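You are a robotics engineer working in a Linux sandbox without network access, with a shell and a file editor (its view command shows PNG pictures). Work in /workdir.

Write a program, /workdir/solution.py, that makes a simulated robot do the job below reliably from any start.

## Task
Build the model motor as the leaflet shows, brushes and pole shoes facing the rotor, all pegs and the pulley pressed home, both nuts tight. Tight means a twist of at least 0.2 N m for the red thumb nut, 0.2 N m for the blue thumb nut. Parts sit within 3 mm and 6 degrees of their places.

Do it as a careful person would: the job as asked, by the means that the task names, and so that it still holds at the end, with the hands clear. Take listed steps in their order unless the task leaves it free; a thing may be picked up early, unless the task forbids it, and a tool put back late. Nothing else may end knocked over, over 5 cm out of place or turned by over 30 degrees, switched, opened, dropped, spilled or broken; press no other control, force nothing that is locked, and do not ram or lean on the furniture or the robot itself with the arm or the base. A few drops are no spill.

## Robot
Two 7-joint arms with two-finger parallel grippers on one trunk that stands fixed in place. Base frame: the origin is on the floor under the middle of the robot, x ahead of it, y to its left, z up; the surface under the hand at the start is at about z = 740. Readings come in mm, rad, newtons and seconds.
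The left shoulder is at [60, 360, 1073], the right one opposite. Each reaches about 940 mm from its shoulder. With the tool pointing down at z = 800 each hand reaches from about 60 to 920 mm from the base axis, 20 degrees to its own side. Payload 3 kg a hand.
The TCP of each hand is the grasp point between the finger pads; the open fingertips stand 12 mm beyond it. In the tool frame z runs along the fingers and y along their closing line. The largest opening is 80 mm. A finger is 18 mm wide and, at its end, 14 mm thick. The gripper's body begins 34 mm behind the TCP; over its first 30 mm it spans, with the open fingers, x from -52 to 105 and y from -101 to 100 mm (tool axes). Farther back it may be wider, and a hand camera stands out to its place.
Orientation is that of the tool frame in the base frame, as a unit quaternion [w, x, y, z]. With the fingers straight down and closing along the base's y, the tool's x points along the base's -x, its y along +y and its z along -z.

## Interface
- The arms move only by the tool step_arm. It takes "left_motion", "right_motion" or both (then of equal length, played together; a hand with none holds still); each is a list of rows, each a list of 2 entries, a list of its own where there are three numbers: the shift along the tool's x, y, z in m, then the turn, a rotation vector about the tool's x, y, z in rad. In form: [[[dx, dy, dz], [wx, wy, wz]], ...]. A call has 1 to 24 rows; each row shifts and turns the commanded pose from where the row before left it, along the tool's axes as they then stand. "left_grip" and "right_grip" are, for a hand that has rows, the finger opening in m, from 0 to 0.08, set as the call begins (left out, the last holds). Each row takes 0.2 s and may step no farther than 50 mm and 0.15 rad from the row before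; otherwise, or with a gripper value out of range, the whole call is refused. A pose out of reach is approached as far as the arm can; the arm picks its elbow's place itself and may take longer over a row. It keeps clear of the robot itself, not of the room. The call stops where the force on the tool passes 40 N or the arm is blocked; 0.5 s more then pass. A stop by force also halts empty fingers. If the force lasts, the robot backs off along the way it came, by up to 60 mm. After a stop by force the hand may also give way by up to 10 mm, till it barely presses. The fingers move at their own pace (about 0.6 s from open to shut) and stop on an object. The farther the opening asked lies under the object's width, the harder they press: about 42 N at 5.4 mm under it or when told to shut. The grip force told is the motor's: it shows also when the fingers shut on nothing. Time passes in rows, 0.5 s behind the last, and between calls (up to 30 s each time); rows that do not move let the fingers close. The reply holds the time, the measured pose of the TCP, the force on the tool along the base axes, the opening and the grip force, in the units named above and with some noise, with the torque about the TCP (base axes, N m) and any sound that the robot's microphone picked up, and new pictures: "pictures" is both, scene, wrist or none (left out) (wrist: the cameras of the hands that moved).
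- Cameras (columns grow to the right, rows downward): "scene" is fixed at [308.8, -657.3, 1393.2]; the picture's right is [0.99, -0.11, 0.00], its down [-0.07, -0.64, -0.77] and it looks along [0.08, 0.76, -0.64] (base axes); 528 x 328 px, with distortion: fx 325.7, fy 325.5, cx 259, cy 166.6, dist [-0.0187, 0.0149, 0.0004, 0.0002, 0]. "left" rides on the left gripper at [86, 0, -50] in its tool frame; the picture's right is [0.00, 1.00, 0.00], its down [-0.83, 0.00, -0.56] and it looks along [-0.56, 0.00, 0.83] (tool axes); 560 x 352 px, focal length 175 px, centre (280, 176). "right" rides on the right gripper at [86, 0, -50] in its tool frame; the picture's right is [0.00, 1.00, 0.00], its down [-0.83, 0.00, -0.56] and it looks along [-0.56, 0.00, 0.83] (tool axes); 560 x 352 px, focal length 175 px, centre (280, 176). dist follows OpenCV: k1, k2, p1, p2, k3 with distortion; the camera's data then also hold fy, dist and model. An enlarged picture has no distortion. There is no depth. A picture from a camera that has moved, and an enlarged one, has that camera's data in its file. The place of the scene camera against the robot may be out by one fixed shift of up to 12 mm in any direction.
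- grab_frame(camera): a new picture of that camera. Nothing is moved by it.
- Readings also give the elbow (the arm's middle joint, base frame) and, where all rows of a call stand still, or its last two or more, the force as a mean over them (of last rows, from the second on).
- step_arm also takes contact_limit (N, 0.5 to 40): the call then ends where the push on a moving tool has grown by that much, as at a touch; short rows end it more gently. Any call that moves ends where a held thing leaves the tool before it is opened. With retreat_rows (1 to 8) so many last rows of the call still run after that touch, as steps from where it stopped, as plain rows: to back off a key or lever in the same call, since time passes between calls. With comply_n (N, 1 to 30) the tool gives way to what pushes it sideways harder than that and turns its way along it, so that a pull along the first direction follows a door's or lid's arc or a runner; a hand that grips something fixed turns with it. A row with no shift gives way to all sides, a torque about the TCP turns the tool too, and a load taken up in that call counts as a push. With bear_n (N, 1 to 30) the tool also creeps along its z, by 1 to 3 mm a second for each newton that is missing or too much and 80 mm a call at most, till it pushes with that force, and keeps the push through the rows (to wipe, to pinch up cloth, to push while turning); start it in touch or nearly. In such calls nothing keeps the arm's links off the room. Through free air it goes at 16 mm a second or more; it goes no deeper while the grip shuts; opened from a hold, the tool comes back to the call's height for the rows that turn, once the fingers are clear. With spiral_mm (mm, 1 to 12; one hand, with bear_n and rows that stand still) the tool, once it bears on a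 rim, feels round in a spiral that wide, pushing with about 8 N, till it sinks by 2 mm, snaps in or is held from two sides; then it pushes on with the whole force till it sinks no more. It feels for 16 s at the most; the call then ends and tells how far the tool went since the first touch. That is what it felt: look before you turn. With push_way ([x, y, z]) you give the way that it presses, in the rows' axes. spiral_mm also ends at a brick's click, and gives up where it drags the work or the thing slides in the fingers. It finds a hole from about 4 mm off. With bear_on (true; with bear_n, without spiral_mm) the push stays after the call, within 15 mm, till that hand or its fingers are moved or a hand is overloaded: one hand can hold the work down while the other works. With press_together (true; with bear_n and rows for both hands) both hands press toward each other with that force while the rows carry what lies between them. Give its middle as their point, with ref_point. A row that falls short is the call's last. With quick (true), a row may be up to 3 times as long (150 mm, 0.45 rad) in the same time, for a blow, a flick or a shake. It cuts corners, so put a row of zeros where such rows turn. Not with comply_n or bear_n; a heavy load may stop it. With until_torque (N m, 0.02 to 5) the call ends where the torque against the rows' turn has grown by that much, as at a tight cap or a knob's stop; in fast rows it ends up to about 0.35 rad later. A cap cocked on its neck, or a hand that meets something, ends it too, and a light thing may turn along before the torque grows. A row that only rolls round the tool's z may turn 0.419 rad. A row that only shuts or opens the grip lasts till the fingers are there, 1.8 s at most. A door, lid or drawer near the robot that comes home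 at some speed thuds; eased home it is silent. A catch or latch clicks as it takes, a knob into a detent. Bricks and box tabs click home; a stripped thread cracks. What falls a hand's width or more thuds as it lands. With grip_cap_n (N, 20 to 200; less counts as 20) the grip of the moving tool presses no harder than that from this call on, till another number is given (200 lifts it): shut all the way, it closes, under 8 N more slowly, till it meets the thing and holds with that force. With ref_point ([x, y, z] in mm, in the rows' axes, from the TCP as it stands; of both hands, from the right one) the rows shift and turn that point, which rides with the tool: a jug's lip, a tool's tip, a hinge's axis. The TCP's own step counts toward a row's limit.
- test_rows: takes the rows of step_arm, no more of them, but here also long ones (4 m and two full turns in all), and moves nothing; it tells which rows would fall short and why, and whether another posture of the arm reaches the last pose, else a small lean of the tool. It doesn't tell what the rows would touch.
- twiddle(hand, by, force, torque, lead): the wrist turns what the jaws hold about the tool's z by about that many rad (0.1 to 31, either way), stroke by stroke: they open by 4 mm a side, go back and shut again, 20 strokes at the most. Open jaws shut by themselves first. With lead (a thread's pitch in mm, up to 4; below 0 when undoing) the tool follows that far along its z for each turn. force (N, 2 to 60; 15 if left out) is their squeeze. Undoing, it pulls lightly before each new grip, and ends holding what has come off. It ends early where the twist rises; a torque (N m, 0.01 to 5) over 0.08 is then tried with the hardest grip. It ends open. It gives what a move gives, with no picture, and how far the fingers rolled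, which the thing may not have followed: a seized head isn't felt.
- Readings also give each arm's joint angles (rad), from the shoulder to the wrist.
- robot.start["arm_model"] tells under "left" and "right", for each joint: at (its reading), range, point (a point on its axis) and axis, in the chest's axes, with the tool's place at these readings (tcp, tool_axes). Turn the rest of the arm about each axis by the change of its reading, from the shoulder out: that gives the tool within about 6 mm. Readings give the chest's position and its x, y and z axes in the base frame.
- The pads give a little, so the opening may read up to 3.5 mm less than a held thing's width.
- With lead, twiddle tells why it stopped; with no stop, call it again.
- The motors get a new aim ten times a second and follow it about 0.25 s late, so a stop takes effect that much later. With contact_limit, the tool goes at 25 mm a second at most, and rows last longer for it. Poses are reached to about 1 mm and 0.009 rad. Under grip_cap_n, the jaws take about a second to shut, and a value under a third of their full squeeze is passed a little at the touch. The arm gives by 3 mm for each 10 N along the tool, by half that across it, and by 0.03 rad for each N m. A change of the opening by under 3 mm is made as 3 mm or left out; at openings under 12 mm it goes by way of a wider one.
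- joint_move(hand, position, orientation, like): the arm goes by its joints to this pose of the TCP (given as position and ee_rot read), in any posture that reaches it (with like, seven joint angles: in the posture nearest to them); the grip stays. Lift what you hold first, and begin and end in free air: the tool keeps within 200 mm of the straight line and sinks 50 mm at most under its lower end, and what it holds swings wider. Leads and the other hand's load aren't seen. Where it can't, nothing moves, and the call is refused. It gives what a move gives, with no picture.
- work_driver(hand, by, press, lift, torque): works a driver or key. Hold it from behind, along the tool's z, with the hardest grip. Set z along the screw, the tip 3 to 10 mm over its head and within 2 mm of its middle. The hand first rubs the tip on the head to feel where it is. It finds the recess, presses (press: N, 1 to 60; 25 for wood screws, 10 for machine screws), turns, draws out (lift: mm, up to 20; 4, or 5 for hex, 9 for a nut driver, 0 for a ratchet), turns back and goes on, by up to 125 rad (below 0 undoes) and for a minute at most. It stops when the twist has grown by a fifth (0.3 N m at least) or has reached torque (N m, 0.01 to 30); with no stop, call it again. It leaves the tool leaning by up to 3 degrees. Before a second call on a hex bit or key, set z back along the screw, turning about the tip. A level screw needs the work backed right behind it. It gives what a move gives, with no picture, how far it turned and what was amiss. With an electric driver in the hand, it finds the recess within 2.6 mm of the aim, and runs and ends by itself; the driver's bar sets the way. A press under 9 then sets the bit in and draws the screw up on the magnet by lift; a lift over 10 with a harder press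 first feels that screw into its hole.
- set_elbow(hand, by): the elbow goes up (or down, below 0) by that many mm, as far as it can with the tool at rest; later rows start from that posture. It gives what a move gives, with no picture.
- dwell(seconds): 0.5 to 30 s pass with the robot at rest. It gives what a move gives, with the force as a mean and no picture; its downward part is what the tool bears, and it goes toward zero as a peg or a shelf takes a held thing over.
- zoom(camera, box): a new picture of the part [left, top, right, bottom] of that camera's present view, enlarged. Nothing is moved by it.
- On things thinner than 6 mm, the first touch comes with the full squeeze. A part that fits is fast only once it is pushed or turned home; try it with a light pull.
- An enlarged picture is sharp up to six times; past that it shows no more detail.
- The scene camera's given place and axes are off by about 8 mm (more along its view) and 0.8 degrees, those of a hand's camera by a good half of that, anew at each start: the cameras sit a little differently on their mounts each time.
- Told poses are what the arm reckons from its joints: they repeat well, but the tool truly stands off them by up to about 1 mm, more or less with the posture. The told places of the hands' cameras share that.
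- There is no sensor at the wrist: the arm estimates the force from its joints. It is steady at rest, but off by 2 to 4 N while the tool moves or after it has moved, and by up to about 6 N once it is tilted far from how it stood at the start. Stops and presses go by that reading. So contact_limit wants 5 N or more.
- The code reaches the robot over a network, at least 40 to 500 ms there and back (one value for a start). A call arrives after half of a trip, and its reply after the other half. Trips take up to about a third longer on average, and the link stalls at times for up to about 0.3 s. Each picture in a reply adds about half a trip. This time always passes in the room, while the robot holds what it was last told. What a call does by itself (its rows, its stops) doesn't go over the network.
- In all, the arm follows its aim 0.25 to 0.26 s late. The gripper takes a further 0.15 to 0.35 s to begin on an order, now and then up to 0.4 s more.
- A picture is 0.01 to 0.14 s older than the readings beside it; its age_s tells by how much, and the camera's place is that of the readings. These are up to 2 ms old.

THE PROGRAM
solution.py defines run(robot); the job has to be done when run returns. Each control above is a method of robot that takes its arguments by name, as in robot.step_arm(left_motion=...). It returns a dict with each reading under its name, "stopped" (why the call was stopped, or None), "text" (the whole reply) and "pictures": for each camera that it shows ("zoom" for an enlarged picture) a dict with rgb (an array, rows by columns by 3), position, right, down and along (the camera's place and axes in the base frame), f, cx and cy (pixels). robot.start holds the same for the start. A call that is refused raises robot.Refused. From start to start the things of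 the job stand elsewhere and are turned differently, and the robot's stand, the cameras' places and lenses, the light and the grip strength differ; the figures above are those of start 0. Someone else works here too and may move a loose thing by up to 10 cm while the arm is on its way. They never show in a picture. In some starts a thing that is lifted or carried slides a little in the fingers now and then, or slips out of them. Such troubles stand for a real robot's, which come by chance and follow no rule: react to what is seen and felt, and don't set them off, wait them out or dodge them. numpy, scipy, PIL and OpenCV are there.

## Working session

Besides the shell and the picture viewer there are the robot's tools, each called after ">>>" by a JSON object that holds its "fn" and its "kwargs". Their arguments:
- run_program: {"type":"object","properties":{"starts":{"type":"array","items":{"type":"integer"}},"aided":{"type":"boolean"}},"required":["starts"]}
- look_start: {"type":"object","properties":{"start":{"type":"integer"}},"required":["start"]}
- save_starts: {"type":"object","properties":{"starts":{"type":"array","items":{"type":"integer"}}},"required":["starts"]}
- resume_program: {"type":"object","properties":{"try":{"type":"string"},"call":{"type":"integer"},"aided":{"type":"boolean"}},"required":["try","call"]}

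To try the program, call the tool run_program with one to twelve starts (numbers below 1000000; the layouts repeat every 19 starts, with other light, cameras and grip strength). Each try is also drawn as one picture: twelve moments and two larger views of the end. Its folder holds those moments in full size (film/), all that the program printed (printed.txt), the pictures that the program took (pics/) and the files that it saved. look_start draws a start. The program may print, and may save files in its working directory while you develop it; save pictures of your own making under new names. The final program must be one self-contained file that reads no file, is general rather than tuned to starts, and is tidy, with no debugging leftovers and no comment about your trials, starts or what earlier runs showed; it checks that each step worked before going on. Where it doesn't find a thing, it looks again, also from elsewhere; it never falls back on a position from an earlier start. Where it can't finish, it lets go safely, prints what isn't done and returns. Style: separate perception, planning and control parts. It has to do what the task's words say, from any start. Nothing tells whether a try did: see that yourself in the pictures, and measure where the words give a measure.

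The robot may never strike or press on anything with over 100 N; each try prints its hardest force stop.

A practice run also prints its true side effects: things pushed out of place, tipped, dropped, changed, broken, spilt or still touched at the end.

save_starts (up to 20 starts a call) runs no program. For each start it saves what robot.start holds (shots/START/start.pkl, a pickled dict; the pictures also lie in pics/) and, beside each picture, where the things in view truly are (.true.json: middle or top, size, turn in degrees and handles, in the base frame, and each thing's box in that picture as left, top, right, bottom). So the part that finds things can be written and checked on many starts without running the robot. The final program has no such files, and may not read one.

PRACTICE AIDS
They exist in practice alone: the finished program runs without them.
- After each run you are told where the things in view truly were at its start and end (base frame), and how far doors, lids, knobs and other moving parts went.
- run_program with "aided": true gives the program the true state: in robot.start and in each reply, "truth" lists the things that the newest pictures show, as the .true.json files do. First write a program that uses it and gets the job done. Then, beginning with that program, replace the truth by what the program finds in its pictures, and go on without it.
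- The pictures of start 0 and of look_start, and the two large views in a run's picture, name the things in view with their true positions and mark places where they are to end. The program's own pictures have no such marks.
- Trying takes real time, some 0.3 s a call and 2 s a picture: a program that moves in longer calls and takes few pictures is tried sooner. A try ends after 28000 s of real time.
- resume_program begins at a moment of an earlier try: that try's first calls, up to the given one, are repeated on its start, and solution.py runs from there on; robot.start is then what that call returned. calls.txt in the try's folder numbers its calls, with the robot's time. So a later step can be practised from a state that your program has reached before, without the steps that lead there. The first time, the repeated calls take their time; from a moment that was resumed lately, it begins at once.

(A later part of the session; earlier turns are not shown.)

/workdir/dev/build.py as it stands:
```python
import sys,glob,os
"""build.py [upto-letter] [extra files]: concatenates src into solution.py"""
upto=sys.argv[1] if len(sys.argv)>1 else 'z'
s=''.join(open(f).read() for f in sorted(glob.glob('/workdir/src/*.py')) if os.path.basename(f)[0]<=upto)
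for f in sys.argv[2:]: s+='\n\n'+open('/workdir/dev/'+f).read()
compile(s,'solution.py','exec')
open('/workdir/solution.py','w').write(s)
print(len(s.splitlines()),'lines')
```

```bash
cd /workdir && sed -n 200,375p src/i_lookout.py
```

```text
        """Refits what the views show well, and forgets the places of things that have gone from there."""
        scene = self.scene
        for thing in [scene.motor(), *scene.holders, *scene.loose(*self.held())]:
            is_motor = thing.name == "motor"
            seeing = views_onto(thing.middle, views) if thing.frame is not None else []
            others = scene.bodies(*([scene.base, *scene.mounted()] if is_motor else [thing]))
            if not seeing or edge_support(thing.shape, seeing, thing.frame, others)[1] < 1.5 * min(thing.shape.radius, 50):
                continue
            spread = (2, 2, 0.2, 0.2, 0.2, 2) if thing.lies_at_rest() else (2, 2, 2, 3, 3, 3)
            frame = fit_pose(thing.shape, seeing, thing.frame, spread, (3, 2, 1.2), others)
            if edge_support(thing.shape, seeing, frame, others, 1.2)[0] < 0.4:
                (scene.forget_motor if is_motor else thing.forget)()
            elif is_motor:
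                scene.move_base(frame)
            else:
                thing.frame = out_of_table(thing.shape, frame)

    def look_around(self, point):
        """Takes a fresh look at the surroundings of a point."""
        arm = self.mover.free_arm(point)
        x, y = np.clip(point[0], 400, 640), SIGN[arm.side] * max(SIGN[arm.side] * point[1], -130)
        views = self.panoramas_from(arm, [np.array([x + dx, y + dy, SURVEY_HEIGHT - 40])
                                          for dx, dy in ((-25, 90), (25, -90))])
        if not views:
            return
        self.review(views)
        self.search(views, area_around(point, 200))

    def look_everywhere(self):
        views = [view for _, view in self.panoramas()]
        self.review(views)
        self.search(views, self.job_area())

    def locate(self, thing):
        """Makes sure that the places of a thing and of the motor are known."""
        both = thing, self.scene.base
        for sought in both:
            if sought.frame is None and sought.last_seen is not None:
                self.look_around(sought.last_seen)
            if sought.frame is None:
                self.look_everywhere()
        for sought in both:
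            if sought.frame is None:
                raise Trouble(f"the {sought.name} was not found")

    def close_look(self, arm, part, views, spread=None):
        """Adds a close picture of a part to the views and refits it. True if the part is where it was thought."""
        views.append(arm.picture_of(part.corners))
        if spread is None:
            spread = (2, 2, 0.4, 0.5, 0.5, 3) if part.lies_at_rest() else (2, 2, 2, 4, 4, 4)
        others = self.scene.bodies(part)

        def fitted(offset):
            frame = fit_pose(part.shape, views, shift(*offset) @ part.frame, spread, others=others)
            return edge_support(part.shape, views[-1:], frame, others)[0], frame

        support, frame = fitted((0, 0))
        if support < SURE:
            shoved = max(map(fitted, itertools.product((-4, 0, 4), repeat=2)), key=first)
            support, frame = shoved if shoved[0] > support + 0.05 else (support, frame)
        found_here_twice = part.last_seen is not None and np.linalg.norm(part.middle - part.last_seen) < 3
        if support < (DOUBTFUL if found_here_twice else LIKELY):
            return False
        part.frame = frame
        return True

    def check_load(self, arm):
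        """Measures how a part sits in the jaws. True if that is not as it was thought."""
        load, part = arm.load, arm.load.part
        in_tool = inverse(load.grasp.tool)
        pivot = carry(in_tool, load.grasp.contact)
        others = self.scene.bodies(part)

        def fitted(play, start=(0, 0, 0)):
            return fit_in_jaws(part.shape, view, others, in_tool, pivot, play, start)

        view = arm.picture_of(part.corners, 5)
        (support, found), (freely, slid) = fitted((0.3, 0.7)), fitted((3, 6))
        if max(support, freely) < 0.5:
            view = arm.picture_of(part.corners, 25)
            (support, found), (freely, slid) = fitted((0.3, 0.7)), fitted((3, 6))
        for angles, enough in (((0, -6, 6, -12, 12, -20, 20), 0.6), (range(30, 340, 15), SURE)):
            starts = itertools.product((-6, 0, 6), (-6, 0, 6, 12), angles if max(support, freely) < enough else ())
            freely, slid = max([(freely, slid)] + [fitted((3, 6), start) for start in starts], key=first)
        load.in_doubt = max(support, freely) < 0.33
        distance, angle = gap(pose(-pivot) @ slid @ inverse(found) @ pose(pivot), np.eye(4))
        has_slid = freely > 1.15 * support + 0.02 and (distance > 1.2 or angle > 1.5)
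        in_tool = slid if has_slid else found
        reversed_ = part.name == "pulley" and not bore_is_as_thought(view, view.tool @ in_tool)
        tool = inverse(in_tool @ turn("z", 180 * reversed_))
        if not load.in_doubt:
            load.grasp = Grasp(tool, load.grasp.width, carry(tool, pivot), load.grasp.cost)
            part.frame = arm.tool @ inverse(tool)
        return has_slid or reversed_ or load.in_doubt

    def refit_motor(self, views):
        """Fits the motor to close views; more widely, and to the last alone, if it has been shoved. True if it fits."""
        scene = self.scene
        motor, others = scene.motor(), scene.bodies(scene.base, *scene.mounted())

        def fitted(some, start, spread, reaches):
            level = frame_from((*start[:2, 3], TABLE + BASE_HEIGHT), start[:3, 1] * (1, 1, 0), UP)
            frame = fit_pose(motor.shape, some, level, spread, reaches, others)
            return edge_support(motor.shape, views[-1:], frame, others)[0], frame

        support, frame = fitted(views, motor.frame, (1.5, 1.5, 0.4, 0.1, 0.1, 0.5), (2.5, 2, 1.2, 0.8, 0.6))
        if support < 0.5:
            shoved = max((fitted(views[-1:], motor.frame @ shift(*offset), (4, 4, 0.4, 0.1, 0.1, 2), (4, 3, 2, 1.2, 0.8))
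                          for offset in ((0, 0), (-5, 0), (5, 0), (-10, 0), (0, -5), (0, 5))), key=first)
            support, frame = shoved if shoved[0] > support + 0.1 else (support, frame)
        if support > DOUBTFUL:
            scene.move_base(frame)
        return support > DOUBTFUL

    def check_motor(self, arm, part, views):
        """Adds a picture of a part's seat to the views and refits the motor. True if it is about where it was thought."""
        seat = carry(self.scene.seat_of(part), part.shape.corners)
        views.append(arm.picture_of(seat[seat[:, 2] < seat[:, 2].min() + 35], 40))
        return self.refit_motor(views)

    def measure_seating(self, arm, part):
        """How far a part that was let go stands proud of its seat, or None if it is not there."""
        scene = self.scene
        view = arm.picture_of(part.corners, 16)
        if not self.refit_motor([view, arm.picture_of(scene.base.corners)]):
            return None
        seat, others = scene.seat_of(part), scene.bodies(part)

        def standing(out):
            return seat @ pose(-out * part.way)

        def fitted(out, play):
            def in_camera(values, _):
                return inverse(view.camera) @ standing(out + values[0]) @ pose(values[1:])

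            values = align(part.shape, [view], in_camera, (2, play, play, play), (2, 1.2, 0.8, 0.6), others)
            frame = standing(out + values[0]) @ pose(values[1:])
            return edge_support(part.shape, [view], frame, others)[0], out + values[0]

        for play in (0.15, 0.8):
            support, proud = max(fitted(out, play) for out in np.arange(0, part.travel + 2, 2.5))
            if support > DOUBTFUL:
                part.frame = standing(proud)
                return proud
        return None

    def inspect(self, part, yaws=(0, 80, -80, 160)):
        """Goes to measure a part's seating, from one side after another till it is seen there."""
        for yaw in yaws:
            middle = carry(self.scene.seat_of(part), part.shape.middle)
            arm = self.mover.free_arm(middle)
            tools = [looking_at(middle, distance + part.shape.radius, yaw) for distance in (130, 160, 190)]
            if self.mover.visit(arm, tools):
                proud = self.measure_seating(arm, part)
                if proud is not None:
                    return proud
        return None

    def is_flush(self, part):
        """Whether a part is down on its seat. From two opposite sides, its sideways play cancels out."""
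        readings = [self.inspect(part, (yaw, yaw / 2, 0)) for yaw in (80, -80)]
        return None not in readings and np.mean(readings) < RISEN

    def check_seating(self, arm, part):
        """As measure_seating, but looks again from elsewhere before it gives None."""
        proud = self.measure_seating(arm, part)
        if proud is not None:
            return proud
        self.look_around(self.scene.base.middle)
        self.locate(self.scene.base)
        return self.inspect(part)
```

```bash
cd /workdir && cat src/g_arm.py; sed -n 225,300p src/b_kit.py
```

```text
# ======================================================================================
# Control: one arm, its gripper and its camera
# ======================================================================================

STILL = [[0.0, 0.0, 0.0], [0.0, 0.0, 0.0]]


class Trouble(Exception):
    """Something did not go as planned; the step in hand is to be tried afresh."""


class Refusal(Trouble):
    """The arm has declined a move, and has not moved."""


class Displaced(Trouble):
    """The motor has to be looked for again."""


@dataclass
class Load:
    """A part in the jaws, the grasp as last measured, the width at which they closed, and how often it missed its seat."""
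    part: Part
    grasp: Grasp
    width: float
    in_doubt: bool = False
    misses: int = 0


class Arm:
    """Moves one arm and keeps its latest readings."""

    def __init__(self, robot, side):
        self.robot, self.side = robot, side
        chest = pose(robot.start["chest position"], np.array(robot.start["chest axes"]).T)
        self.kinematics = Kinematics(robot.start["arm_model"][side], chest)
        self.picture_size = np.array(robot.start["pictures"][side]["rgb"].shape[1::-1], float)
        self.focal = robot.start["pictures"][side]["f"]
        self.mount = NOMINAL_MOUNT
        self.other = None
        self.load = None
        self.settled = False
        self.read(robot.start)
        self.aim = self.tool

    def read(self, reply):
        w, x, y, z = reply[f"{self.side}_ee_rot"]
        self.tool = pose(reply[f"{self.side}_position"], Rotation.from_quat([x, y, z, w]).as_matrix())
        self.joints = np.array(reply[f"{self.side}_joint angles"])
        self.force = np.array(reply[f"{self.side}_contact_force"])
        self.moment = np.array(reply[f"{self.side}_moment"])
        self.width = reply[f"{self.side}_gripper_width"]
        if self.load:
            self.load.part.frame = self.tool @ inverse(self.load.grasp.tool)

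    def call(self, control, **arguments):
        try:
            reply = getattr(self.robot, control)(**arguments)
        except self.robot.Refused as refusal:
            raise Refusal(f"the {self.side} arm refused a move: {refusal}") from None
        for arm in (self, self.other):
            arm.read(reply)
        if self.load and "snap" in reply["text"]:
            self.load.part.fast = True
        self.settled = control == "dwell"
        if reply["stopped"]:
            self.aim = self.tool
        return reply

    def check_grip(self):
        if self.load and self.width < min(self.load.width - 5, 6):
            part, self.load = self.load.part, None
            part.forget()
            raise Trouble(f"the {part.name} has slipped out of the {self.side} hand")

    def settle(self):
        """Comes to rest in free air; further moves are reckoned from where the tool then is."""
        if not self.settled:
            self.call("dwell", seconds=0.5)
            self.aim = self.tool
            self.check_grip()

    def play(self, rows, opening=None, **options):
        """Plays rows in as many calls as they need, up to the first stop."""
        if opening is not None:
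            options[f"{self.side}_grip"] = float(np.clip(opening, 0, 80)) / 1000
        for first in range(0, len(rows), 24):
            reply = self.call("step_arm", **{f"{self.side}_motion": rows[first:first + 24]}, **options)
            if reply["stopped"]:
                break
        return reply

    def glide(self, *targets, stride=40.0, opening=None, **options):
        """Straight moves through the targets, stride mm a row. Returns the reply."""
        rows, here, passed = [], self.aim, [self.aim]
        for target in targets:
            distance, angle = gap(here, target)
            count = int(max(distance / stride, np.radians(angle) / 0.13)) + 1
            path = [between(here, target, k / count) for k in range(count + 1)]
            for a, b in zip(path, path[1:]):
                step = inverse(a) @ b
                rows.append([(step[:3, 3] / 1000).tolist(), vector_of(step[:3, :3]).tolist()])
            passed += [between(here, target, share) for share in np.linspace(0, 1, int(distance * 4) + 2)
                       if "contact_limit" in options]
            here = target
        self.aim = here
        reply = self.play(rows, opening, **options)
        if reply["stopped"] and "row's line" in reply["stopped"]:
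            self.aim = min(passed, key=lambda place: gap(place, self.tool)[0])
        elif "bear_n" in options:
            self.aim = self.tool
        self.check_grip()
        return reply

    def own_way(self, way):
        """A direction of the base frame in the tool's axes."""
        return (way @ self.tool[:3, :3]).tolist()

    def bear(self, way, force, rows=3, **options):
        """Presses along a direction of the base frame for some still rows."""
        reply = self.play([STILL] * rows, bear_n=force, push_way=self.own_way(way), **options)
        self.aim = self.tool
        self.check_grip()
        return reply

    def swing(self, target, joints):
        """A move by the joints, through free air."""
        x, y, z, w = Rotation.from_matrix(target[:3, :3]).as_quat()
        reply = self.call("joint_move", hand=self.side, position=target[:3, 3].tolist(),
                          orientation=[w, x, y, z], like=[float(q) for q in joints])
        self.aim = self.tool if reply["stopped"] else target
        self.check_grip()
        return reply

    def set_opening(self, opening, **options):
        return self.play([STILL], opening, **options)

    def enlarge(self, box_):
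        self.settle()
        return self.robot.zoom(camera=self.side, box=[float(v) for v in box_])["pictures"]["zoom"]

    def viewpoint(self, picture):
        """The tool's pose, the camera's mount and what hides things, for a picture just taken."""
        axes = Rotation.from_matrix(np.column_stack([picture["right"], picture["down"], picture["along"]]))
        tool = pose(self.tool[:3, 3], axes.as_matrix() @ NOMINAL_MOUNT[:3, :3].T)
        hiders = [(hand_shape(round(self.width), False), tool), (hand_shape(round(self.other.width)), self.other.tool)]
        return tool, self.mount, hiders

    def picture(self, box_):
        """An enlarged picture of a part of the camera's view, as a View."""
        picture = self.enlarge(box_)
        return View(picture, *self.viewpoint(picture))

    def panorama(self):
        """Four enlarged pictures, brought to one exposure and joined."""
        self.settle()
        wide = self.robot.grab_frame(camera=self.side)["pictures"][self.side]["rgb"]
        pictures, tiles = [], []
        for corner in ((0.5, 0), (1.5, 0), (0.5, 1), (1.5, 1)):
            box_ = np.array([corner, np.add(corner, 1)]) * self.picture_size / 3
            (left, top), (right, bottom) = np.rint(box_).astype(int)
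            pictures.append(self.enlarge(box_.ravel()))
            gain = wide[top:bottom, left:right].mean() / pictures[-1]["rgb"].mean()
            tiles.append(np.clip(pictures[-1]["rgb"] * gain, 0, 255).astype(np.uint8))
        whole = {**pictures[0], "rgb": np.vstack([np.hstack(tiles[:2]), np.hstack(tiles[2:])])}
        return Panorama(whole, white_of(wide), *self.viewpoint(whole))

    def picture_of(self, points, margin=6.0):
        """The closest picture that takes in the points with margin mm around them."""
        seen = carry(inverse(self.tool @ self.mount), points)
        depth = np.maximum(seen[:, 2:], 20.0)
        pixels, slack = seen[:, :2] / depth * self.focal + self.picture_size / 2, margin * self.focal / depth
        low, high = (pixels - slack).min(axis=0), (pixels + slack).max(axis=0)
        size = self.picture_size * np.clip(((high - low) / self.picture_size).max(), 1 / 6, 1)
        corner = np.clip((low + high - size) / 2, 0, self.picture_size - size)
        return self.picture([*corner, *(corner + size)])
            if all(up @ twin[:3, :3] @ known < 0.99 for twin in self.twins for known in ups):
                ups.append(up)
        return ups[len(self.rests):]

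    @property
    def goes_on_sideways(self):
        return self.way[2] == 0

    @property
    def sits_firmly(self):
        return self.fit == "pressed" and not self.goes_on_sideways


def motor_parts():
    """The parts in the order of the leaflet."""
    flat = [(X, 0), (-X, 0)]

    def post(colour, x):
        pinches = [((0, 0, z), Y, 48) for z in (8, 15, 22, 29, 35)] + [((0, 0, 20.5), Z, 41)]
        pinches += [((0, y, z), X, 14) for y in (-15, 0, 15) for z in (9, 20)] + [((0, y, 33), X, 14) for y in (15, -15)]
        return Part(f"{colour} post", post_shape(colour), flat[:1], HALF_TURN, None, shift(x), 14, "pressed", pinches)

    def cap(colour, x):
        pinches = [((0, 0, 7.5), Y, 47.5), ((0, 0, 7.5), Z, 14.5)] + [((0, y, 7.5), X, 13.5) for y in (-14, 0, 14)]
        return Part(f"{colour} cap", cap_shape(colour), flat[:1], HALF_TURN, None, shift(x, 0, 41), 10, "pressed", pinches)

    def brush(colour, side):
        pinches = [((0, 0, z), Y, 25.5) for z in (8, 14, 20)] + [((0, 0, z), X, 13.5) for z in (10, 25, 40)]
        seat = shift(-38, 33 * side) @ turn("z", 90 + 90 * side)
        return Part(f"{colour} brush holder", brush_shape(colour), flat, [np.eye(4)], None, seat, 14, "pressed", pinches)

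    def shoe(colour, side):
        pinches = [((0, 0, z), X, 36) for z in (10, 22, 34, 46)] + [((0, 0, z), Y, 22) for z in (12, 26)]
        pinches += [((0, 0, 72), turn("z", degrees)[:3, 0], 15.8) for degrees in (0, 45, 90, 135)]
        rests = [(Y, 0), (unit([0, -1, 0.145]), 0)]
        seat = shift(10, 33 * side) @ turn("z", 90 + 90 * side)
        return Part(f"{colour} pole shoe", shoe_shape(colour), rests, [np.eye(4)], None, seat, 14, "pressed", pinches,
                    weight=4)

    def coil(name, side):
        twins = [flip @ spin for flip in (np.eye(4), shift(z=27) @ turn("x", 180)) for spin in round_about("z")]
        pinches = [((0, 0, 13.5), Y, 37), ((0, 0, 13.5), Z, 27)]
        return Part(name, coil_shape(), [(Z, 0)], twins, None, shift(10, 33 * side, 56), 28, "loose", pinches)

    def nut(colour, side):
        return Part(f"{colour} nut", nut_shape(colour), [(Z, 0)], round_about("z"), None, shift(10, 33 * side, 94),
                    9, "screwed", [((0, 0, z), Y, 25.5) for z in (9, 7.5)], bite=1.6)

    rotor = Part("rotor", rotor_shape(), [(Z, 10), (Z, 0)], round_about("x"), None, shift(z=AXIS_HEIGHT), 10, "loose",
                 [((10, 0, 0), Y, 40)], weight=5)
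    caps = [cap("black", -74), cap("white", 58)]
    pulley = Part("pulley", pulley_shape(), [(Z, 5), *flat], round_about("x"), None, shift(82, 0, AXIS_HEIGHT), 12,
                  "pressed", [((0, 0, 0), Y, 34), ((0, 0, 5), X, 16)], -X, bite=4.2, levers=caps)
    twins = [flip @ spin for flip in (np.eye(4), shift(z=10) @ turn("x", 180)) for spin in HALF_TURN]
    bridge = Part("bridge", bridge_shape(), [(Z, 0)], twins, None, shift(10, 0, 84), 19, "loose",
                  [((0, y, z), X, 24) for y in (0, -14, 14, -28, 28, -40, 40, -47, 47) for z in (3.5, 6.5)]
                  + [((0, 0, 5), Z, 10)], span=56)
    return [post("black", -74), post("white", 58), rotor, *caps, pulley,
            brush("yellow", -1), brush("green", 1), shoe("red", -1), shoe("blue", 1),
            coil("first coil", 1), coil("second coil", -1), bridge, nut("red", -1), nut("blue", 1)]


# The hand as boxes (x, y and z ranges) in the tool frame: body, rear block, camera, its rod, wrist.
HAND_BODY = [(-20, 20, -101, 101, -48, -34), (-26, 26, -102, 102, -70, -48), (-32, 32, -102, 102, -150, -70),
             (-52, -20, -17, 17, -82, -45), (70, 108, -17, 17, -84, -46), (25, 75, -8, 8, -104, -66),
             (-46, 46, -46, 46, -215, -105)]
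FINGER = [(-9, 9, 0, 15, -7, 12), (-10, 10, 9, 21, -16, -7), (-11, 11, 12, 27.5, -34, -16)]


def finger_boxes(opening):
    half = opening / 2
    return [(x0, x1, *sorted((side * (half + y0), side * (half + y1))), z0, z1)
            for side in (-1, 1) for x0, x1, y0, y1, z0, z1 in FINGER]


@functools.lru_cache(maxsize=None)
```

```bash
cd /workdir && ls runs/047_start84/pics/*.png | sed 's/.*\///' | sort -n | tr '\n' ' ' ; echo; cat dev/tl.py dev/tl2.py; awk '{printf "%s:%s:%s ", $1,$2,substr($4,1,4)}' runs/047_start84/calls.txt | fold -w 4000 | sed -n 3,4p; cat runs/047_start84/pics/996_zoom.json
```

```text
000_left.png 000_right.png 000_scene.png 005_left.png 006_zoom.png 007_zoom.png 008_zoom.png 009_zoom.png 013_left.png 014_zoom.png 015_zoom.png 016_zoom.png 017_zoom.png 020_left.png 021_zoom.png 023_zoom.png 024_zoom.png 025_zoom.png 029_left.png 030_zoom.png 031_zoom.png 032_zoom.png 033_zoom.png 038_right.png 039_zoom.png 040_zoom.png 041_zoom.png 042_zoom.png 046_right.png 047_zoom.png 048_zoom.png 049_zoom.png 050_zoom.png 054_right.png 055_zoom.png 056_zoom.png 057_zoom.png 058_zoom.png 062_right.png 063_zoom.png 064_zoom.png 065_zoom.png 066_zoom.png 073_zoom.png 077_zoom.png 080_zoom.png 084_zoom.png 087_zoom.png 094_zoom.png 097_zoom.png 101_zoom.png 105_zoom.png 108_zoom.png 114_zoom.png 118_zoom.png 128_left.png 129_zoom.png 130_zoom.png 131_zoom.png 132_zoom.png 136_left.png 137_zoom.png 138_zoom.png 139_zoom.png 140_zoom.png 145_zoom.png 148_zoom.png 155_zoom.png 164_zoom.png 169_zoom.png 172_zoom.png 179_zoom.png 183_zoom.png 189_zoom.png 192_zoom.png 199_zoom.png 203_zoom.png 204_zoom.png 208_zoom.png 209_zoom.png 216_zoom.png 217_zoom.png 223_zoom.png 226_zoom.png 233_zoom.png 237_zoom.png 241_zoom.png 245_zoom.png 251_zoom.png 258_zoom.png 259_zoom.png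 262_zoom.png 263_zoom.png 270_zoom.png 271_zoom.png 278_zoom.png 281_zoom.png 288_zoom.png 292_zoom.png 293_zoom.png 296_zoom.png 297_zoom.png 303_zoom.png 304_zoom.png 310_zoom.png 313_zoom.png 319_zoom.png 324_zoom.png 328_zoom.png 331_zoom.png 338_zoom.png 342_zoom.png 343_zoom.png 346_zoom.png 347_zoom.png 355_zoom.png 356_zoom.png 362_zoom.png 365_zoom.png 371_zoom.png 376_zoom.png 380_zoom.png 383_zoom.png 389_zoom.png 395_zoom.png 396_zoom.png 399_zoom.png 400_zoom.png 408_zoom.png 409_zoom.png 418_zoom.png 421_zoom.png 427_zoom.png 436_zoom.png 437_zoom.png 442_zoom.png 447_zoom.png 448_zoom.png 461_zoom.png 462_zoom.png 468_zoom.png 469_zoom.png 476_zoom.png 477_zoom.png 483_zoom.png 484_zoom.png 487_zoom.png 488_zoom.png 492_zoom.png 496_zoom.png 502_zoom.png 506_zoom.png 510_zoom.png 513_zoom.png 519_zoom.png 527_zoom.png 528_zoom.png 531_zoom.png 532_zoom.png 539_zoom.png 540_zoom.png 544_zoom.png 547_zoom.png 554_zoom.png 560_zoom.png 563_zoom.png 567_zoom.png 570_zoom.png 576_zoom.png 583_zoom.png 584_zoom.png 587_zoom.png 592_zoom.png 593_zoom.png 596_zoom.png 597_zoom.png 608_zoom.png 609_zoom.png 616_zoom.png 619_zoom.png 634_zoom.png 635_zoom.png 640_zoom.png 644_zoom.png 650_zoom.png 654_zoom.png 658_zoom.png 661_zoom.png 667_zoom.png 672_zoom.png 673_zoom.png 677_zoom.png 678_zoom.png 685_zoom.png 686_zoom.png 691_zoom.png 694_zoom.png 700_zoom.png 706_zoom.png 710_zoom.png 714_zoom.png 720_zoom.png 726_zoom.png 727_zoom.png 730_zoom.png 731_zoom.png 739_zoom.png 740_zoom.png 748_zoom.png 751_zoom.png 757_zoom.png 762_zoom.png 763_zoom.png 766_zoom.png 767_zoom.png 773_zoom.png 774_zoom.png 779_zoom.png 783_zoom.png 791_right.png 792_zoom.png 793_zoom.png 794_zoom.png 795_zoom.png 798_right.png 799_zoom.png 800_zoom.png 801_zoom.png 802_zoom.png 806_zoom.png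 809_zoom.png 815_zoom.png 821_zoom.png 822_zoom.png 825_zoom.png 826_zoom.png 833_zoom.png 834_zoom.png 840_zoom.png 843_zoom.png 849_zoom.png 853_zoom.png 854_zoom.png 857_zoom.png 858_zoom.png 864_zoom.png 865_zoom.png 873_zoom.png 876_zoom.png 882_zoom.png 886_zoom.png 887_zoom.png 890_zoom.png 891_zoom.png 931_zoom.png 932_zoom.png 937_zoom.png 940_zoom.png 947_zoom.png 951_zoom.png 952_zoom.png 955_zoom.png 956_zoom.png 996_zoom.png 997_zoom.png 
import cv2, numpy as np, sys
names=sys.argv[2:]
ims=[cv2.imread(f'/workdir/runs/{sys.argv[1]}/{n}') for n in names]
print([i.shape for i in ims])
ims=[cv2.resize(i,(700,440)) for i in ims]
while len(ims)%2: ims.append(np.zeros_like(ims[0]))
cv2.imwrite('/workdir/tmp/a.png', np.vstack([np.hstack(ims[i:i+2]) for i in range(0,len(ims),2)]))
import cv2, numpy as np, sys
ims=[cv2.resize(cv2.imread(f'/workdir/runs/{n}'),(466,293),interpolation=cv2.INTER_AREA) for n in sys.argv[1:]]
while len(ims)%3: ims.append(np.zeros_like(ims[0]))
cv2.imwrite('/workdir/tmp/a.png', np.vstack([np.hstack(ims[i:i+3]) for i in range(0,len(ims),3)]))
0:zoom 548:797.6:step 549:800.2:step 550:801.4:step 551:802.6:step 552:803.8:step 553:805.3:step 554:806.1:step 555:808.0:step 556:809.7:step 557:810.8:dwel 558:810.9:zoom 559:811.1:zoom 560:815.3:join 561:817.4:join 562:820.3:join 563:822.3:step 564:823.5:dwel 565:823.7:zoom 566:825.0:step 567:826.2:dwel 568:826.3:zoom 569:828.9:step 570:830.1:step 571:831.2:dwel 572:832.6:step 573:833.5:step 574:835.5:step 575:836.7:step 576:837.9:step 577:839.6:step 578:841.0:step 579:841.8:step 580:843.8:step 581:845.4:step 582:846.5:dwel 583:846.6:zoom 584:846.8:zoom 585:852.3:step 586:854.9:join 587:856.4:step 588:857.5:dwel 589:857.6:zoom 590:859.0:step 591:860.1:dwel 592:860.2:zoom 593:862.8:step 594:864.5:step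 595:866.0:step 596:867.4:step 597:868.5:dwel 598:868.6:zoom 599:870.3:step 600:873.2:join 601:874.3:dwel 602:874.4:zoom 603:877.6:join 604:878.9:step 605:880.0:dwel 606:880.1:zoom 607:882.5:step 608:883.6:dwel 609:883.7:zoom 610:885.9:step 611:887.1:step 612:888.7:step 613:890.5:step 614:891.6:dwel 615:891.8:zoom 616:895.2:join 617:899.9:join 618:901.5:step 619:902.6:dwel 620:902.7:zoom 621:903.0:zoom 622:905.9:step 623:907.0:dwel 624:907.1:zoom 625:907.4:zoom 626:910.1:step 627:912.7:step 628:913.9:step 629:915.1:step 630:916.8:step 631:917.9:dwel 632:918.0:zoom 633:918.3:zoom 634:921.7:step 635:924.2:join 636:925.2:step 637:926.4:dwel 638:926.5:zoom 639:927.8:step 640:928.9:dwel 641:929.1:zoom 642:931.6:step 643:932.8:step 644:934.3:step 645:935.7:step 646:936.9:dwel 647:937.0:zoom 648:938.6:step 649:941.2:join 650:943.7:join 651:944.8:step 652:945.9:dwel 653:946.0:zoom 654:949.1:join 655:950.4:step 656:951.5:dwel 657:951.6:zoom 658:954.0:step 659:955.2:dwel 660:955.3:zoom 661:957.5:step 662:958.7:step 663:959.9:step 664:961.8:step 665:962.9:dwel 666:963.0:zoom 667:965.2:join 668:968.4:join 669:974.6:join 670:976.1:step 671:977.2:dwel 672:977.4:zoom 673:977.6:zoom 674:980.6:step 675:981.7:dwel 676:981.9:zoom 677:982.1:zoom 678:984.8:step 679:987.4:step 680:988.7:step 681:990.1:step 682:991.3:step 683:992.9:step 684:994.1:dwel 685:994.2:zoom 686:994.4:zoom 687:1000.6:step 688:1003.4:join 689:1006.1:join 690:1011.1:join 691:1011.9:step 692:1013.0:dwel 693:1013.1:zoom 694:1014.5:step 695:1015.6:dwel 696:1015.7:zoom 697:1018.3:step 698:1020.0:step 699:1021.4:step 700:1022.8:step 701:1024.0:dwel 702:1024.1:zoom 703:1025.3:step 704:1029.6:join 705:1030.6:step 706:1031.8:dwel 707:1031.9:zoom 708:1032.1:zoom 709:1035.2:step 710:1036.4:dwel 711:1036.5:zoom 712:1036.7:zoom 713:1039.5:step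 714:1042.2:step 715:1044.5:step 716:1046.2:step 717:1047.3:dwel 718:1047.4:zoom 719:1047.6:zoom 720:1054.3:step 721:1056.1:join 722:1057.0:step 723:1058.1:dwel 724:1058.2:zoom 725:1059.5:step 726:1060.7:dwel 727:1060.8:zoom 728:1063.4:step 729:1064.9:step 730:1066.3:step 731:1067.9:step 732:1069.0:dwel 733:1071.2:join 734:1072.3:dwel 735:1072.5:grab 736:1072.7:zoom 737:1072.9:zoom 738:1073.1:zoom 739:1073.2:zoom 740:1074.9:join 741:1076.0:dwel 742:1076.2:grab 743:1076.4:zoom 744:1076.5:zoom 745:1076.7:zoom 746:1077.1:zoom 747:1085.3:join 748:1086.5:step 749:1087.6:dwel 750:1087.8:zoom 751:1089.1:step 752:1090.2:dwel 753:1090.4:zoom 754:1092.9:step 755:1094.7:step 756:1096.1:step 757:1097.6:step 758:1098.7:dwel 759:1098.8:zoom 760:1100.0:step 761:1101.2:step 762:1106.6:join 763:1107.6:step 764:1108.7:dwel 765:1108.8:zoom 766:1109.1:zoom 767:1111.8:step 768:1113.0:dwel 769:1113.1:zoom 770:1113.4:zoom 771:1116.1:step 772:1119.1:step 773:1120.5:step 774:1122.1:step 775:1123.3:dwel 776:1123.4:zoom 777:1123.6:zoom 778:1127.5:step 779:1131.5:join 780:1134.3:join 781:1135.3:step 782:1136.5:dwel 783:1136.6:zoom 784:1137.9:step 785:1139.1:dwel 786:1139.2:zoom 787:1141.7:step 788:1143.0:step 789:1144.4:step 790:1145.8:step 791:1147.0:dwel 792:1147.1:zoom 793:1148.2:step 794:1150.7:join 795:1151.8:dwel 796:1152.0:zoom 797:1152.2:zoom 798:1155.2:step 799:1156.3:dwel 800:1156.5:zoom 801:1156.7:zoom 802:1159.5:step 803:1161.3:step 804:1163.4:step 805:1165.1:step 806:
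1166.2:dwel 807:1166.3:zoom 808:1166.5:zoom 809:1170.8:join 810:1173.5:join 811:1176.0:join 812:1178.3:join 813:1179.5:step 814:1180.6:dwel 815:1180.8:zoom 816:1182.1:step 817:1183.2:dwel 818:1183.3:zoom 819:1185.9:step 820:1187.1:step 821:1188.5:step 822:1189.9:step 823:1191.1:dwel 824:1191.2:zoom 825:1192.4:step 826:1194.2:join 827:1195.4:dwel 828:1195.5:zoom 829:1195.8:zoom 830:1198.9:step 831:1200.0:dwel 832:1200.1:zoom 833:1200.4:zoom 834:1203.1:step 835:1204.3:step 836:1267.5:twid 837:1268.3:step 838:1269.5:step 839:1270.4:step 840:1271.2:step 841:1272.0:step 842:1273.5:step 843:1274.4:step 844:1275.2:step 845:1276.1:step 846:1276.9:step 847:1340.5:twid 848:1341.4:step 849:1342.6:step 850:1343.5:step 851:1344.3:step 852:1345.1:step 853:1346.4:step 854:1347.2:step 855:1348.0:step 856:1348.9:step 857:1349.7:step 858:1386.5:twid 859:1387.3:step 860:1388.5:step 861:1389.4:step 862:1390.2:step 863:1391.0:step 864:1392.2:step 865:1393.1:step 866:1393.9:step 867:1394.7:step 868:1395.6:step 869:1397.2:step 870:1398.3:dwel 871:1398.5:zoom 872:1398.7:zoom 873:1401.0:step 874:1406.3:join 875:1407.1:step 876:1408.2:dwel 877:1408.3:zoom 878:1409.8:step 879:1410.9:dwel 880:1411.0:zoom 881:1413.6:step 882:1414.6:step 883:1416.0:step 884:1417.5:step 885:1418.6:dwel 886:1418.7:zoom 887:1424.6:join 888:1425.7:step 889:1426.8:dwel 890:1426.9:zoom 891:1427.2:zoom 892:1430.2:step 893:1431.3:dwel 894:1431.5:zoom 895:1431.7:zoom 896:1435.7:step 897:1436.9:step 898:1500.4:twid 899:1501.3:step 900:1502.6:step 901:1503.5:step 902:1504.3:step 903:1505.1:step 904:1506.3:step 905:1507.1:step 906:1508.0:step 907:1508.8:step 908:1509.6:step 909:1572.8:twid 910:1573.7:step 911:1574.9:step 912:1575.7:step 913:1576.5:step 914:1577.4:step 915:1578.4:step 916:1579.2:step 917:1580.0:step 918:1580.9:step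 919:1581.7:step 920:1626.4:twid 921:1627.2:step 922:1628.5:step 923:1629.3:step 924:1630.1:step 925:1630.9:step 926:1632.2:step 927:1633.0:step 928:1633.8:step 929:1634.8:step 930:1635.6:step 931:1637.3:step 932:1638.4:dwel 933:1638.5:zoom 934:1638.7:zoom 935:1642.3:join {"position": [412.7, -155.7, 963.3], "right": [-0.5814, 0.8136, -0.0029], "down": [0.6768, 0.4856, 0.5532], "along": [0.4515, 0.3197, -0.833], "f": 767.7, "cx": 254.8, "cy": 82.4, "age_s": 0.047}
```

```bash
cd /workdir && awk '{printf "%s:%s:%s ", $1,$2,substr($4,1,4)}' runs/047_start84/calls.txt | tr ' ' '\n' | sed -n 470,586p | tr '\n' ' '; python3 dev/tl2.py $(for n in 563 567 570 576 583 584 587 592 593 596 597 608 609 616 619 634 635 640; do echo 047_start84/pics/${n}_zoom.png; done)
```

```text
470:690.0:step 471:691.2:dwel 472:691.3:zoom 473:692.5:step 474:695.2:join 475:697.7:join 476:700.7:join 477:702.1:step 478:703.2:dwel 479:703.3:zoom 480:703.6:zoom 481:706.3:step 482:707.4:dwel 483:707.6:zoom 484:707.8:zoom 485:710.3:step 486:713.0:step 487:714.2:step 488:715.7:step 489:717.3:step 490:718.5:dwel 491:718.6:zoom 492:718.8:zoom 493:724.8:join 494:725.8:step 495:726.9:dwel 496:727.1:zoom 497:728.4:step 498:729.5:dwel 499:729.6:zoom 500:732.2:step 501:733.4:step 502:735.0:step 503:736.5:step 504:737.6:dwel 505:737.7:zoom 506:739.3:step 507:742.0:join 508:744.0:join 509:748.0:join 510:749.1:dwel 511:749.3:zoom 512:750.8:join 513:751.9:dwel 514:752.0:zoom 515:756.0:join 516:757.0:step 517:758.1:dwel 518:758.3:zoom 519:760.4:step 520:761.6:dwel 521:761.8:zoom 522:764.2:step 523:765.4:step 524:766.9:step 525:768.8:step 526:770.0:dwel 527:770.1:zoom 528:773.0:join 529:774.1:step 530:778.9:join 531:780.3:step 532:781.5:dwel 533:781.6:zoom 534:781.8:zoom 535:784.6:step 536:785.9:dwel 537:786.0:zoom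 538:787.4:step 539:788.3:join 540:789.4:step 541:790.5:dwel 542:790.6:zoom 543:790.9:zoom 544:793.5:step 545:794.6:dwel 546:794.7:zoom 547:795.0:zoom 548:797.6:step 549:800.2:step 550:801.4:step 551:802.6:step 552:803.8:step 553:805.3:step 554:806.1:step 555:808.0:step 556:809.7:step 557:810.8:dwel 558:810.9:zoom 559:811.1:zoom 560:815.3:join 561:817.4:join 562:820.3:join 563:822.3:step 564:823.5:dwel 565:823.7:zoom 566:825.0:step 567:826.2:dwel 568:826.3:zoom 569:828.9:step 570:830.1:step 571:831.2:dwel 572:832.6:step 573:833.5:step 574:835.5:step 575:836.7:step 576:837.9:step 577:839.6:step 578:841.0:step 579:841.8:step 580:843.8:step 581:845.4:step 582:846.5:dwel 583:846.6:zoom 584:846.8:zoom 585:852.3:step 586:854.9:join 
```

View /workdir/tmp/a.png

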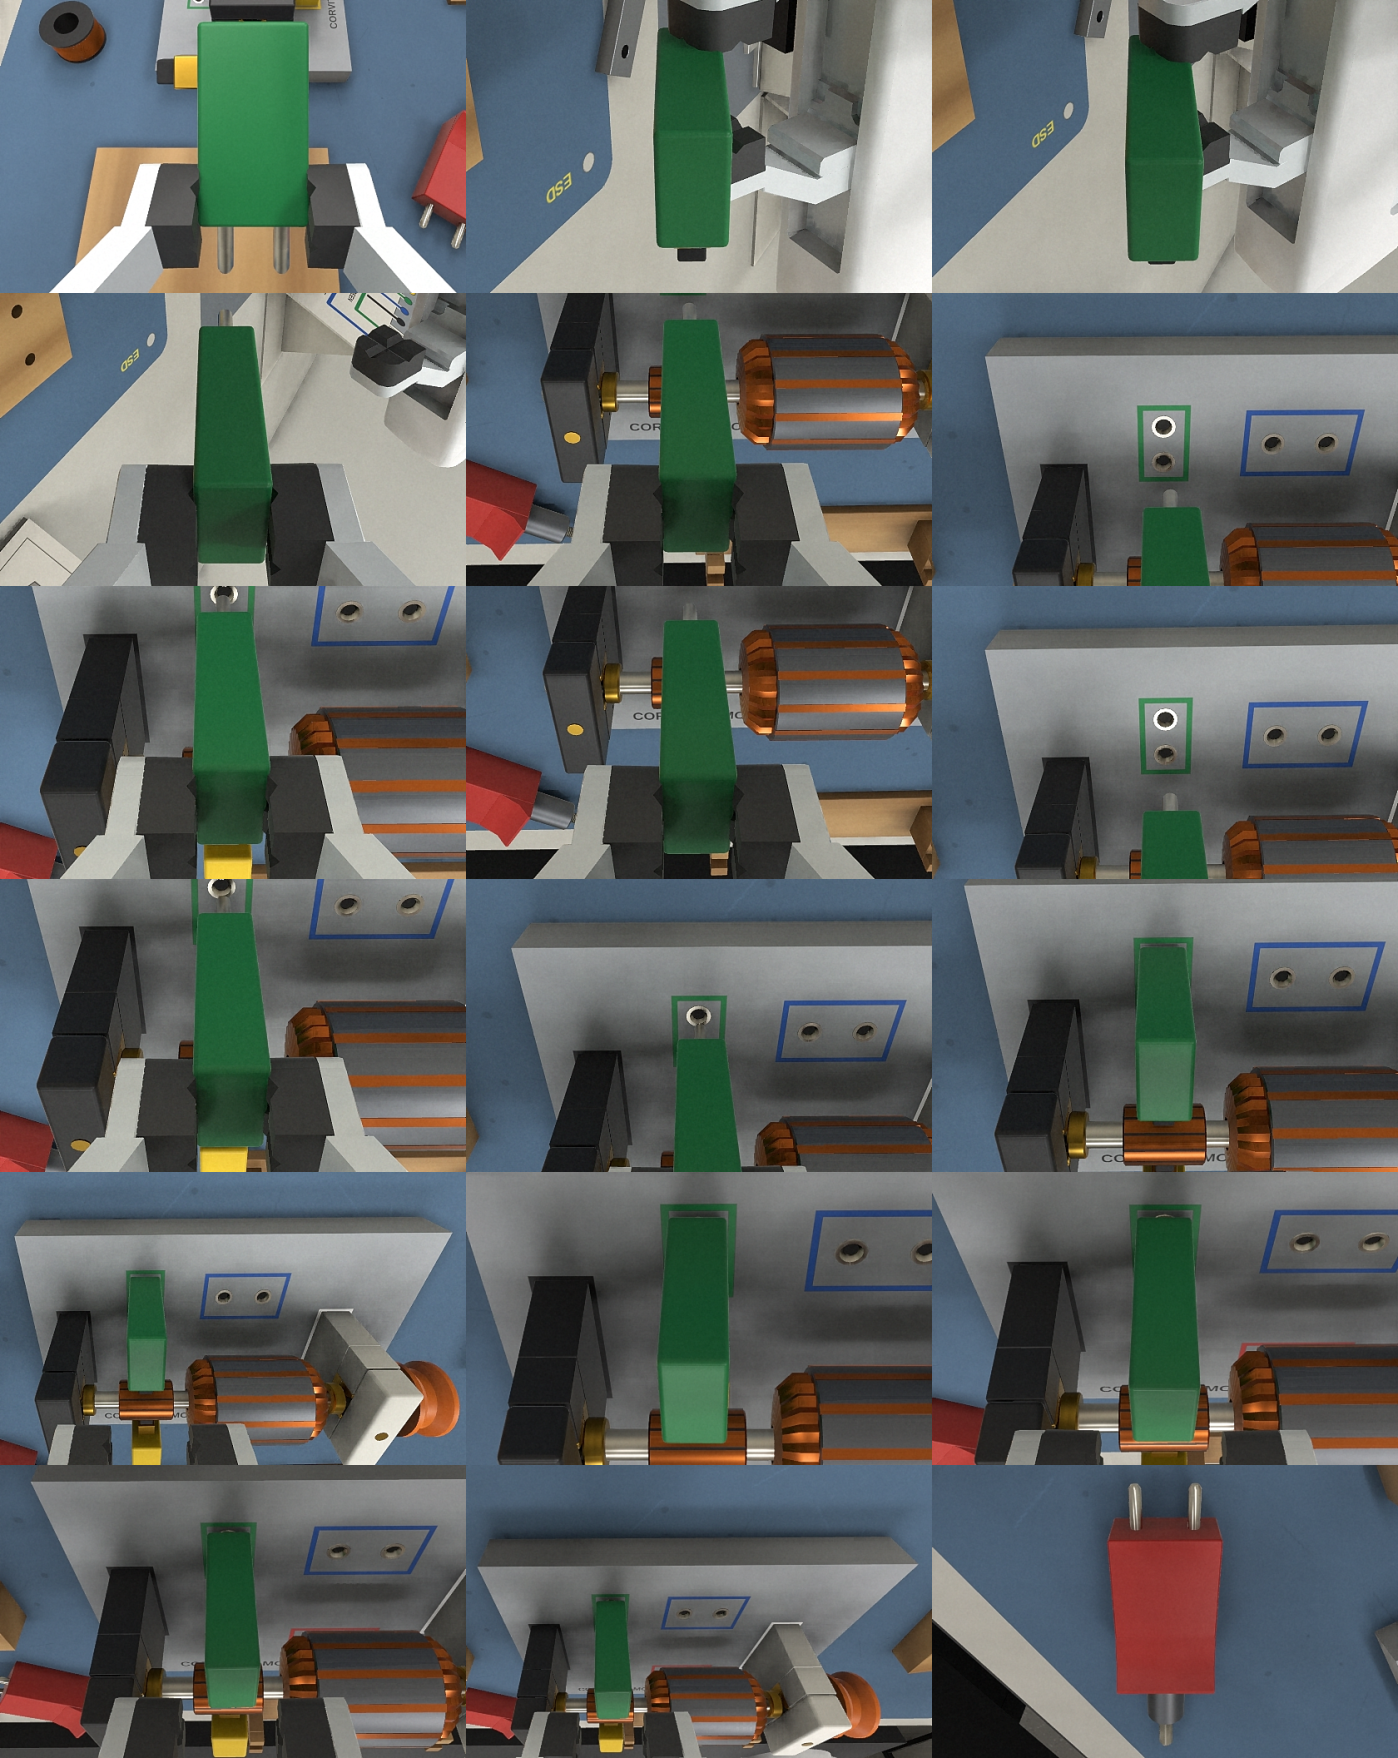

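```bash
cd /workdir && cp solution.py tmp/clean_047.py && echo "dict(stop=8)" > dev/cfg.txt && python3 dev/build.py z xdev.py && cat dev/st dev/lg; grep -h -A14 "^== 7" runs/046_start72/log.txt | cut -c1-200 | head -5
```

```text
3147 lines
#!/bin/bash
grep -E '^!!|located' /workdir/runs/$1/log.txt | grep -v 'has slipped' | sed -E "s/'centre': //g; s/array//g; s/'tilt': /t/g; s/[][(){}]//g; s/\.0//g; s/\.,/,/g; s/ +/ /g" | cut -c1-${W:-120}
#!/bin/bash
# lg run from-pattern [to-pattern]: compact log
awk -v a="$2" -v b="$3" '$0~a{f=1} b!=""&&$0~b{f=0} f' /workdir/runs/$1/log.txt | cut -c1-${W:-200}
== 7 green brush holder call 661
  picking green brush holder 3s l w25.5 tcp[-10.   0.  20.] tilt0 str0.0 at[483.  41. 777.]
 662 1067.1 join l  [481.9  40.  892.2] F [-2.5  0.  -0.5] w 22.1 
 663 1068.7 step l left_grip=0.034 [481.9  40.  862.7] F [-2.1  0.7  0.4] w 34.0 
  look 665 True sup 0.80/177 [0.8 0.7 0. ][-0.3  0.2 -0.1]
```

>>> {"fn": "run_program", "kwargs": {"starts": [84], "aided": true}}

```text
start 84: the program ran to its end; ended at 764 s after 529 calls; force stops 0; side effects: none; picture: runs/048_start84/film.png
truly, at the start (base frame, mm): motor rotor middle [278.0, -150.0, 770.0], turned -179.0 degrees; field coil middle [579.0, -34.0, 753.0], turned -16.0 degrees; field coil middle [598.0, -168.0, 753.0], turned -98.0 degrees; steel bridge middle [522.0, 310.0, 745.0], turned -117.0 degrees; black bearing post middle [585.0, 110.0, 747.0], turned 91.0 degrees; white bearing post middle [596.0, -310.0, 747.0], turned 47.0 degrees; black bearing cap middle [305.0, 203.0, 747.0], turned 164.0 degrees; white bearing cap middle [345.0, -216.0, 747.0], turned -79.0 degrees; orange pulley middle [301.0, -439.0, 762.0], turned -154.0 degrees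; yellow brush holder middle [459.0, 220.0, 747.0], turned -2.0 degrees; green brush holder middle [349.0, -354.0, 747.0], turned 43.0 degrees; red pole shoe middle [314.0, 48.0, 755.0], turned -33.0 degrees; blue pole shoe middle [400.0, -522.0, 753.0], turned 64.0 degrees; red thumb nut middle [274.0, 155.0, 747.0], turned 3.0 degrees; blue thumb nut middle [412.0, -438.0, 747.0], turned 176.0 degrees; motor parts holder middle [475.0, 105.0, 750.0], turned -90.0 degrees
truly, at the end (base frame, mm): motor rotor middle [450.0, -96.0, 798.0], turned 0.0 degrees; field coil middle [579.0, -34.0, 753.0], turned -16.0 degrees; field coil middle [598.0, -168.0, 753.0], turned -98.0 degrees; steel bridge middle [522.0, 310.0, 745.0], turned -117.0 degrees; black bearing post middle [450.0, -23.0, 776.0], turned 90.0 degrees; white bearing post middle [450.0, -155.0, 775.0], turned -90.0 degrees; black bearing cap middle [450.0, -23.0, 806.0], turned -90.0 degrees; white bearing cap middle [450.0, -155.0, 805.0], turned 90.0 degrees; orange pulley middle [450.0, -179.0, 798.0], turned 179.0 degrees; yellow brush holder middle [423.0, -59.0, 779.0], turned -90.0 degrees; green brush holder middle [478.0, -58.0, 779.0], turned -90.0 degrees; red pole shoe middle [314.0, 48.0, 755.0], turned -33.0 degrees; blue pole shoe middle [400.0, -522.0, 753.0], turned 64.0 degrees; blue thumb nut middle [412.0, -438.0, 747.0], turned 176.0 degrees; pocket meter middle [435.0, -640.0, 748.0], turned -85.0 degrees; teal kit box inner wall middle [450.0, -720.0, 741.0], turned to 0.0 degrees (shut 90.0, open 0.0)
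truly, parts that move: teal kit box inner wall turns from 90 (shut) to 0 (open) degrees: 0 at the start, 0 to 0 on the way, 0 at the end
529 not done: red pole shoe, blue pole shoe, first coil, second
```

```bash
cd /workdir && W=190 dev/lg 048_start84 "^== 7" | tail -42; grep -n "snap" runs/048_start84/log.txt | cut -c1-170
```

```text
 485 698.5 step l contact_limi=7.0 [ 336.8 -346.1  757.2] F [ 0.8 -0.5  1. ] w 34.0 
 486 699.8 step l left_grip=0.0 [ 336.7 -346.3  757.4] F [ 0.8 -0.8  1.4] w 25.0 
 487 701.2 step l contact_limi=16 [ 336.8 -345.5  768.9] F [ 0.9 -0.7  0.4] w 25.0 
 488 702.6 step l  [ 337.3 -345.7  801.8] F [ 0.1 -2.3  1. ] w 25.0 
  load 490 slid=False sup 0.89/152 [ 0.2 -0.   0.2][ 0.1 -0.5 -0.2]
  placing green brush holder 0s None
  handover green brush holder 0s ['l w25.5 tcp[-10.  -0.   3.] tilt60 str0.0 at[451.  96. 902.]', 'r w13.5 tcp[ 0.  0. 50.] tilt60 str0.0 at[451.  50. 917.]']
 491 705.4 step l  [ 337.5 -345.1  831.6] F [ 0.2 -1.3  0.4] w 25.0 
 492 707.4 join l  [ 459.9 -193.4  902.8] F [-0.5 -1.5  0.1] w 25.0 
 493 709.4 join l  [471.7 -51.3 927.1] F [-0.6 -1.7  1. ] w 25.0 
 494 713.5 join l  [451.   97.6 901.5] F [ 1.1 -1.9  3.1] w 25.0 
  load 496 slid=False sup 0.89/153 [ 0.1 -0.   0. ][ 0.   0.3 -0. ]
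 497 718.8 join r  [450.6  -9.6 951.9] F [-0.2  0.5 -1.2] w 34.2 
 498 719.8 step r right_grip=0.022 [450.7  -9.8 952. ] F [-0.2  0.6 -1.1] w 22.2 
  look 500 True sup 0.87/87 [-1.3 -0.9  0.1][ 0.1 -0.2  0.1]
 501 723.3 step r contact_limi=7.0 [450.3  20.1 934.1] F [-1.5  1.9 -1.7] w 22.2 
  look 503 True sup 0.80/80 [-0.1 -0.  -0. ][-0. -0.  0.]
 504 726.9 step r contact_limi=7.0 [449.5  50.7 917.2] F [-1.9  1.  -1.1] w 22.2 
 505 728.1 step r right_grip=0.0 [449.5  50.6 917.1] F [-2.   1.3 -1.2] w 13.0 
 506 729.3 step l left_grip=0.034 [451.1  97.  901.5] F [-0.5 -2.   2.1] w 33.8 
 507 731.2 step l  [450.8 149.  931. ] F [ 0.2 -1.9  3.8] w 33.8 
  load 509 slid=False sup 0.81/80 [ 0.  -0.1  0. ][ 0.1  0.6 -0. ]
  placing green brush holder 0s r w13.5 tcp[-0. -2. 51.] tilt1 str0.0 at[485. -59. 813.]
 510 735.3 join l  [ 449.4  640.9 1010.5] F [-1.3 -1.2 -0.9] w 33.8 
 511 740.1 join r  [485.9 -59.7 938.2] F [ 0.1 -0.5 -0.4] w 13.0 
 512 741.5 step r  [485.4 -59.2 873.4] F [ 3.2 -1.1 -0.5] w 13.0 
  load 514 slid=False sup 0.84/80 [-0.  -0.1  0. ][ 0.   0.1 -0. ]
  motor 515 True sup 0.75/556 [ 0.   0.5 -0.2][-0.1  0.  -0.2] [450.33 -96.94 762.27]
 516 745.9 step r contact_limi=7.0 [485.5 -59.4 833.3] F [ 0.8  1.5 -1.9] w 13.0 
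  load 518 slid=False sup 0.74/80 [0.  0.  0.1][ 0.1 -0.1  0. ]
  motor 519 True sup 0.72/476 [-0.1 -0.   0. ][-0.  0. -0.] [450.33 -97.01 762.31]
 520 749.9 step r contact_limi=14 [484.9 -59.2 822.9] F [-0.6 -1.9  6.3] w 13.0 
 521 752.5 step r  [485.3 -58.4 817. ] F [-4.1 -5.3 23.8] w 13.0 
 522 753.8 step r  [485.5 -58.1 813. ] F [-3.7 -4.9 25.6] w 13.0  heard: snap
 523 755.2 step r  [485.4 -58.1 813. ] F [4.3 2.1 0. ] w 13.0 
 524 756.4 step r right_grip=0.022 [484.  -58.7 813.3] F [ 1.5  0.2 -0.1] w 22.0 
 525 758.1 step r  [485.2 -59.1 853.3] F [ 2.1 -0.1 -0.6] w 22.0 
  seat 528 proud=-0.72 sup 0.52 0.67 base [-0.3  0.1  0. ][ 0. -0.  0.] felt [ 1.2 -0.8 -0.2]
== 8 red pole shoe call 528
 529 763.7 join r  [ 450.3 -640.6 1010.2] F [ 1.3 -0.3 -0.3] w 22.0 
!! not done: red pole shoe, blue pole shoe, first coil, second coil, bridge, red nut, blue nut
== end 529 93.020417103
128: 156 232.7 step r  [450.2 -25.9 795.4] F [-3.  -1.4 12.3] w 48.0  heard: snap
174: 208 306.2 step l  [ 450.7 -158.4  796.4] F [-8.2  7.1 20.3] w 48.0  heard: snap
243: 287 416.9 step l  [450.5 -25.8 815.6] F [-3.8  3.3 20.7] w 48.0  heard: snap
288: 338 493.1 step l  [ 450.7 -160.1  813.5] F [-5.1  0.8 22.9] w 48.0  heard: snap
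331: 386 564.4 step r  [ 450.1 -176.8  802.3] F [  0.7 -30.    5.3] w 33.1  heard: snap
402: 471 678.8 step l  [417.3 -59.2 814.7] F [-1.3  1.6 15.9] w 13.0  heard: snap
447: 522 753.8 step r  [485.5 -58.1 813. ] F [-3.7 -4.9 25.6] w 13.0  heard: snap
```

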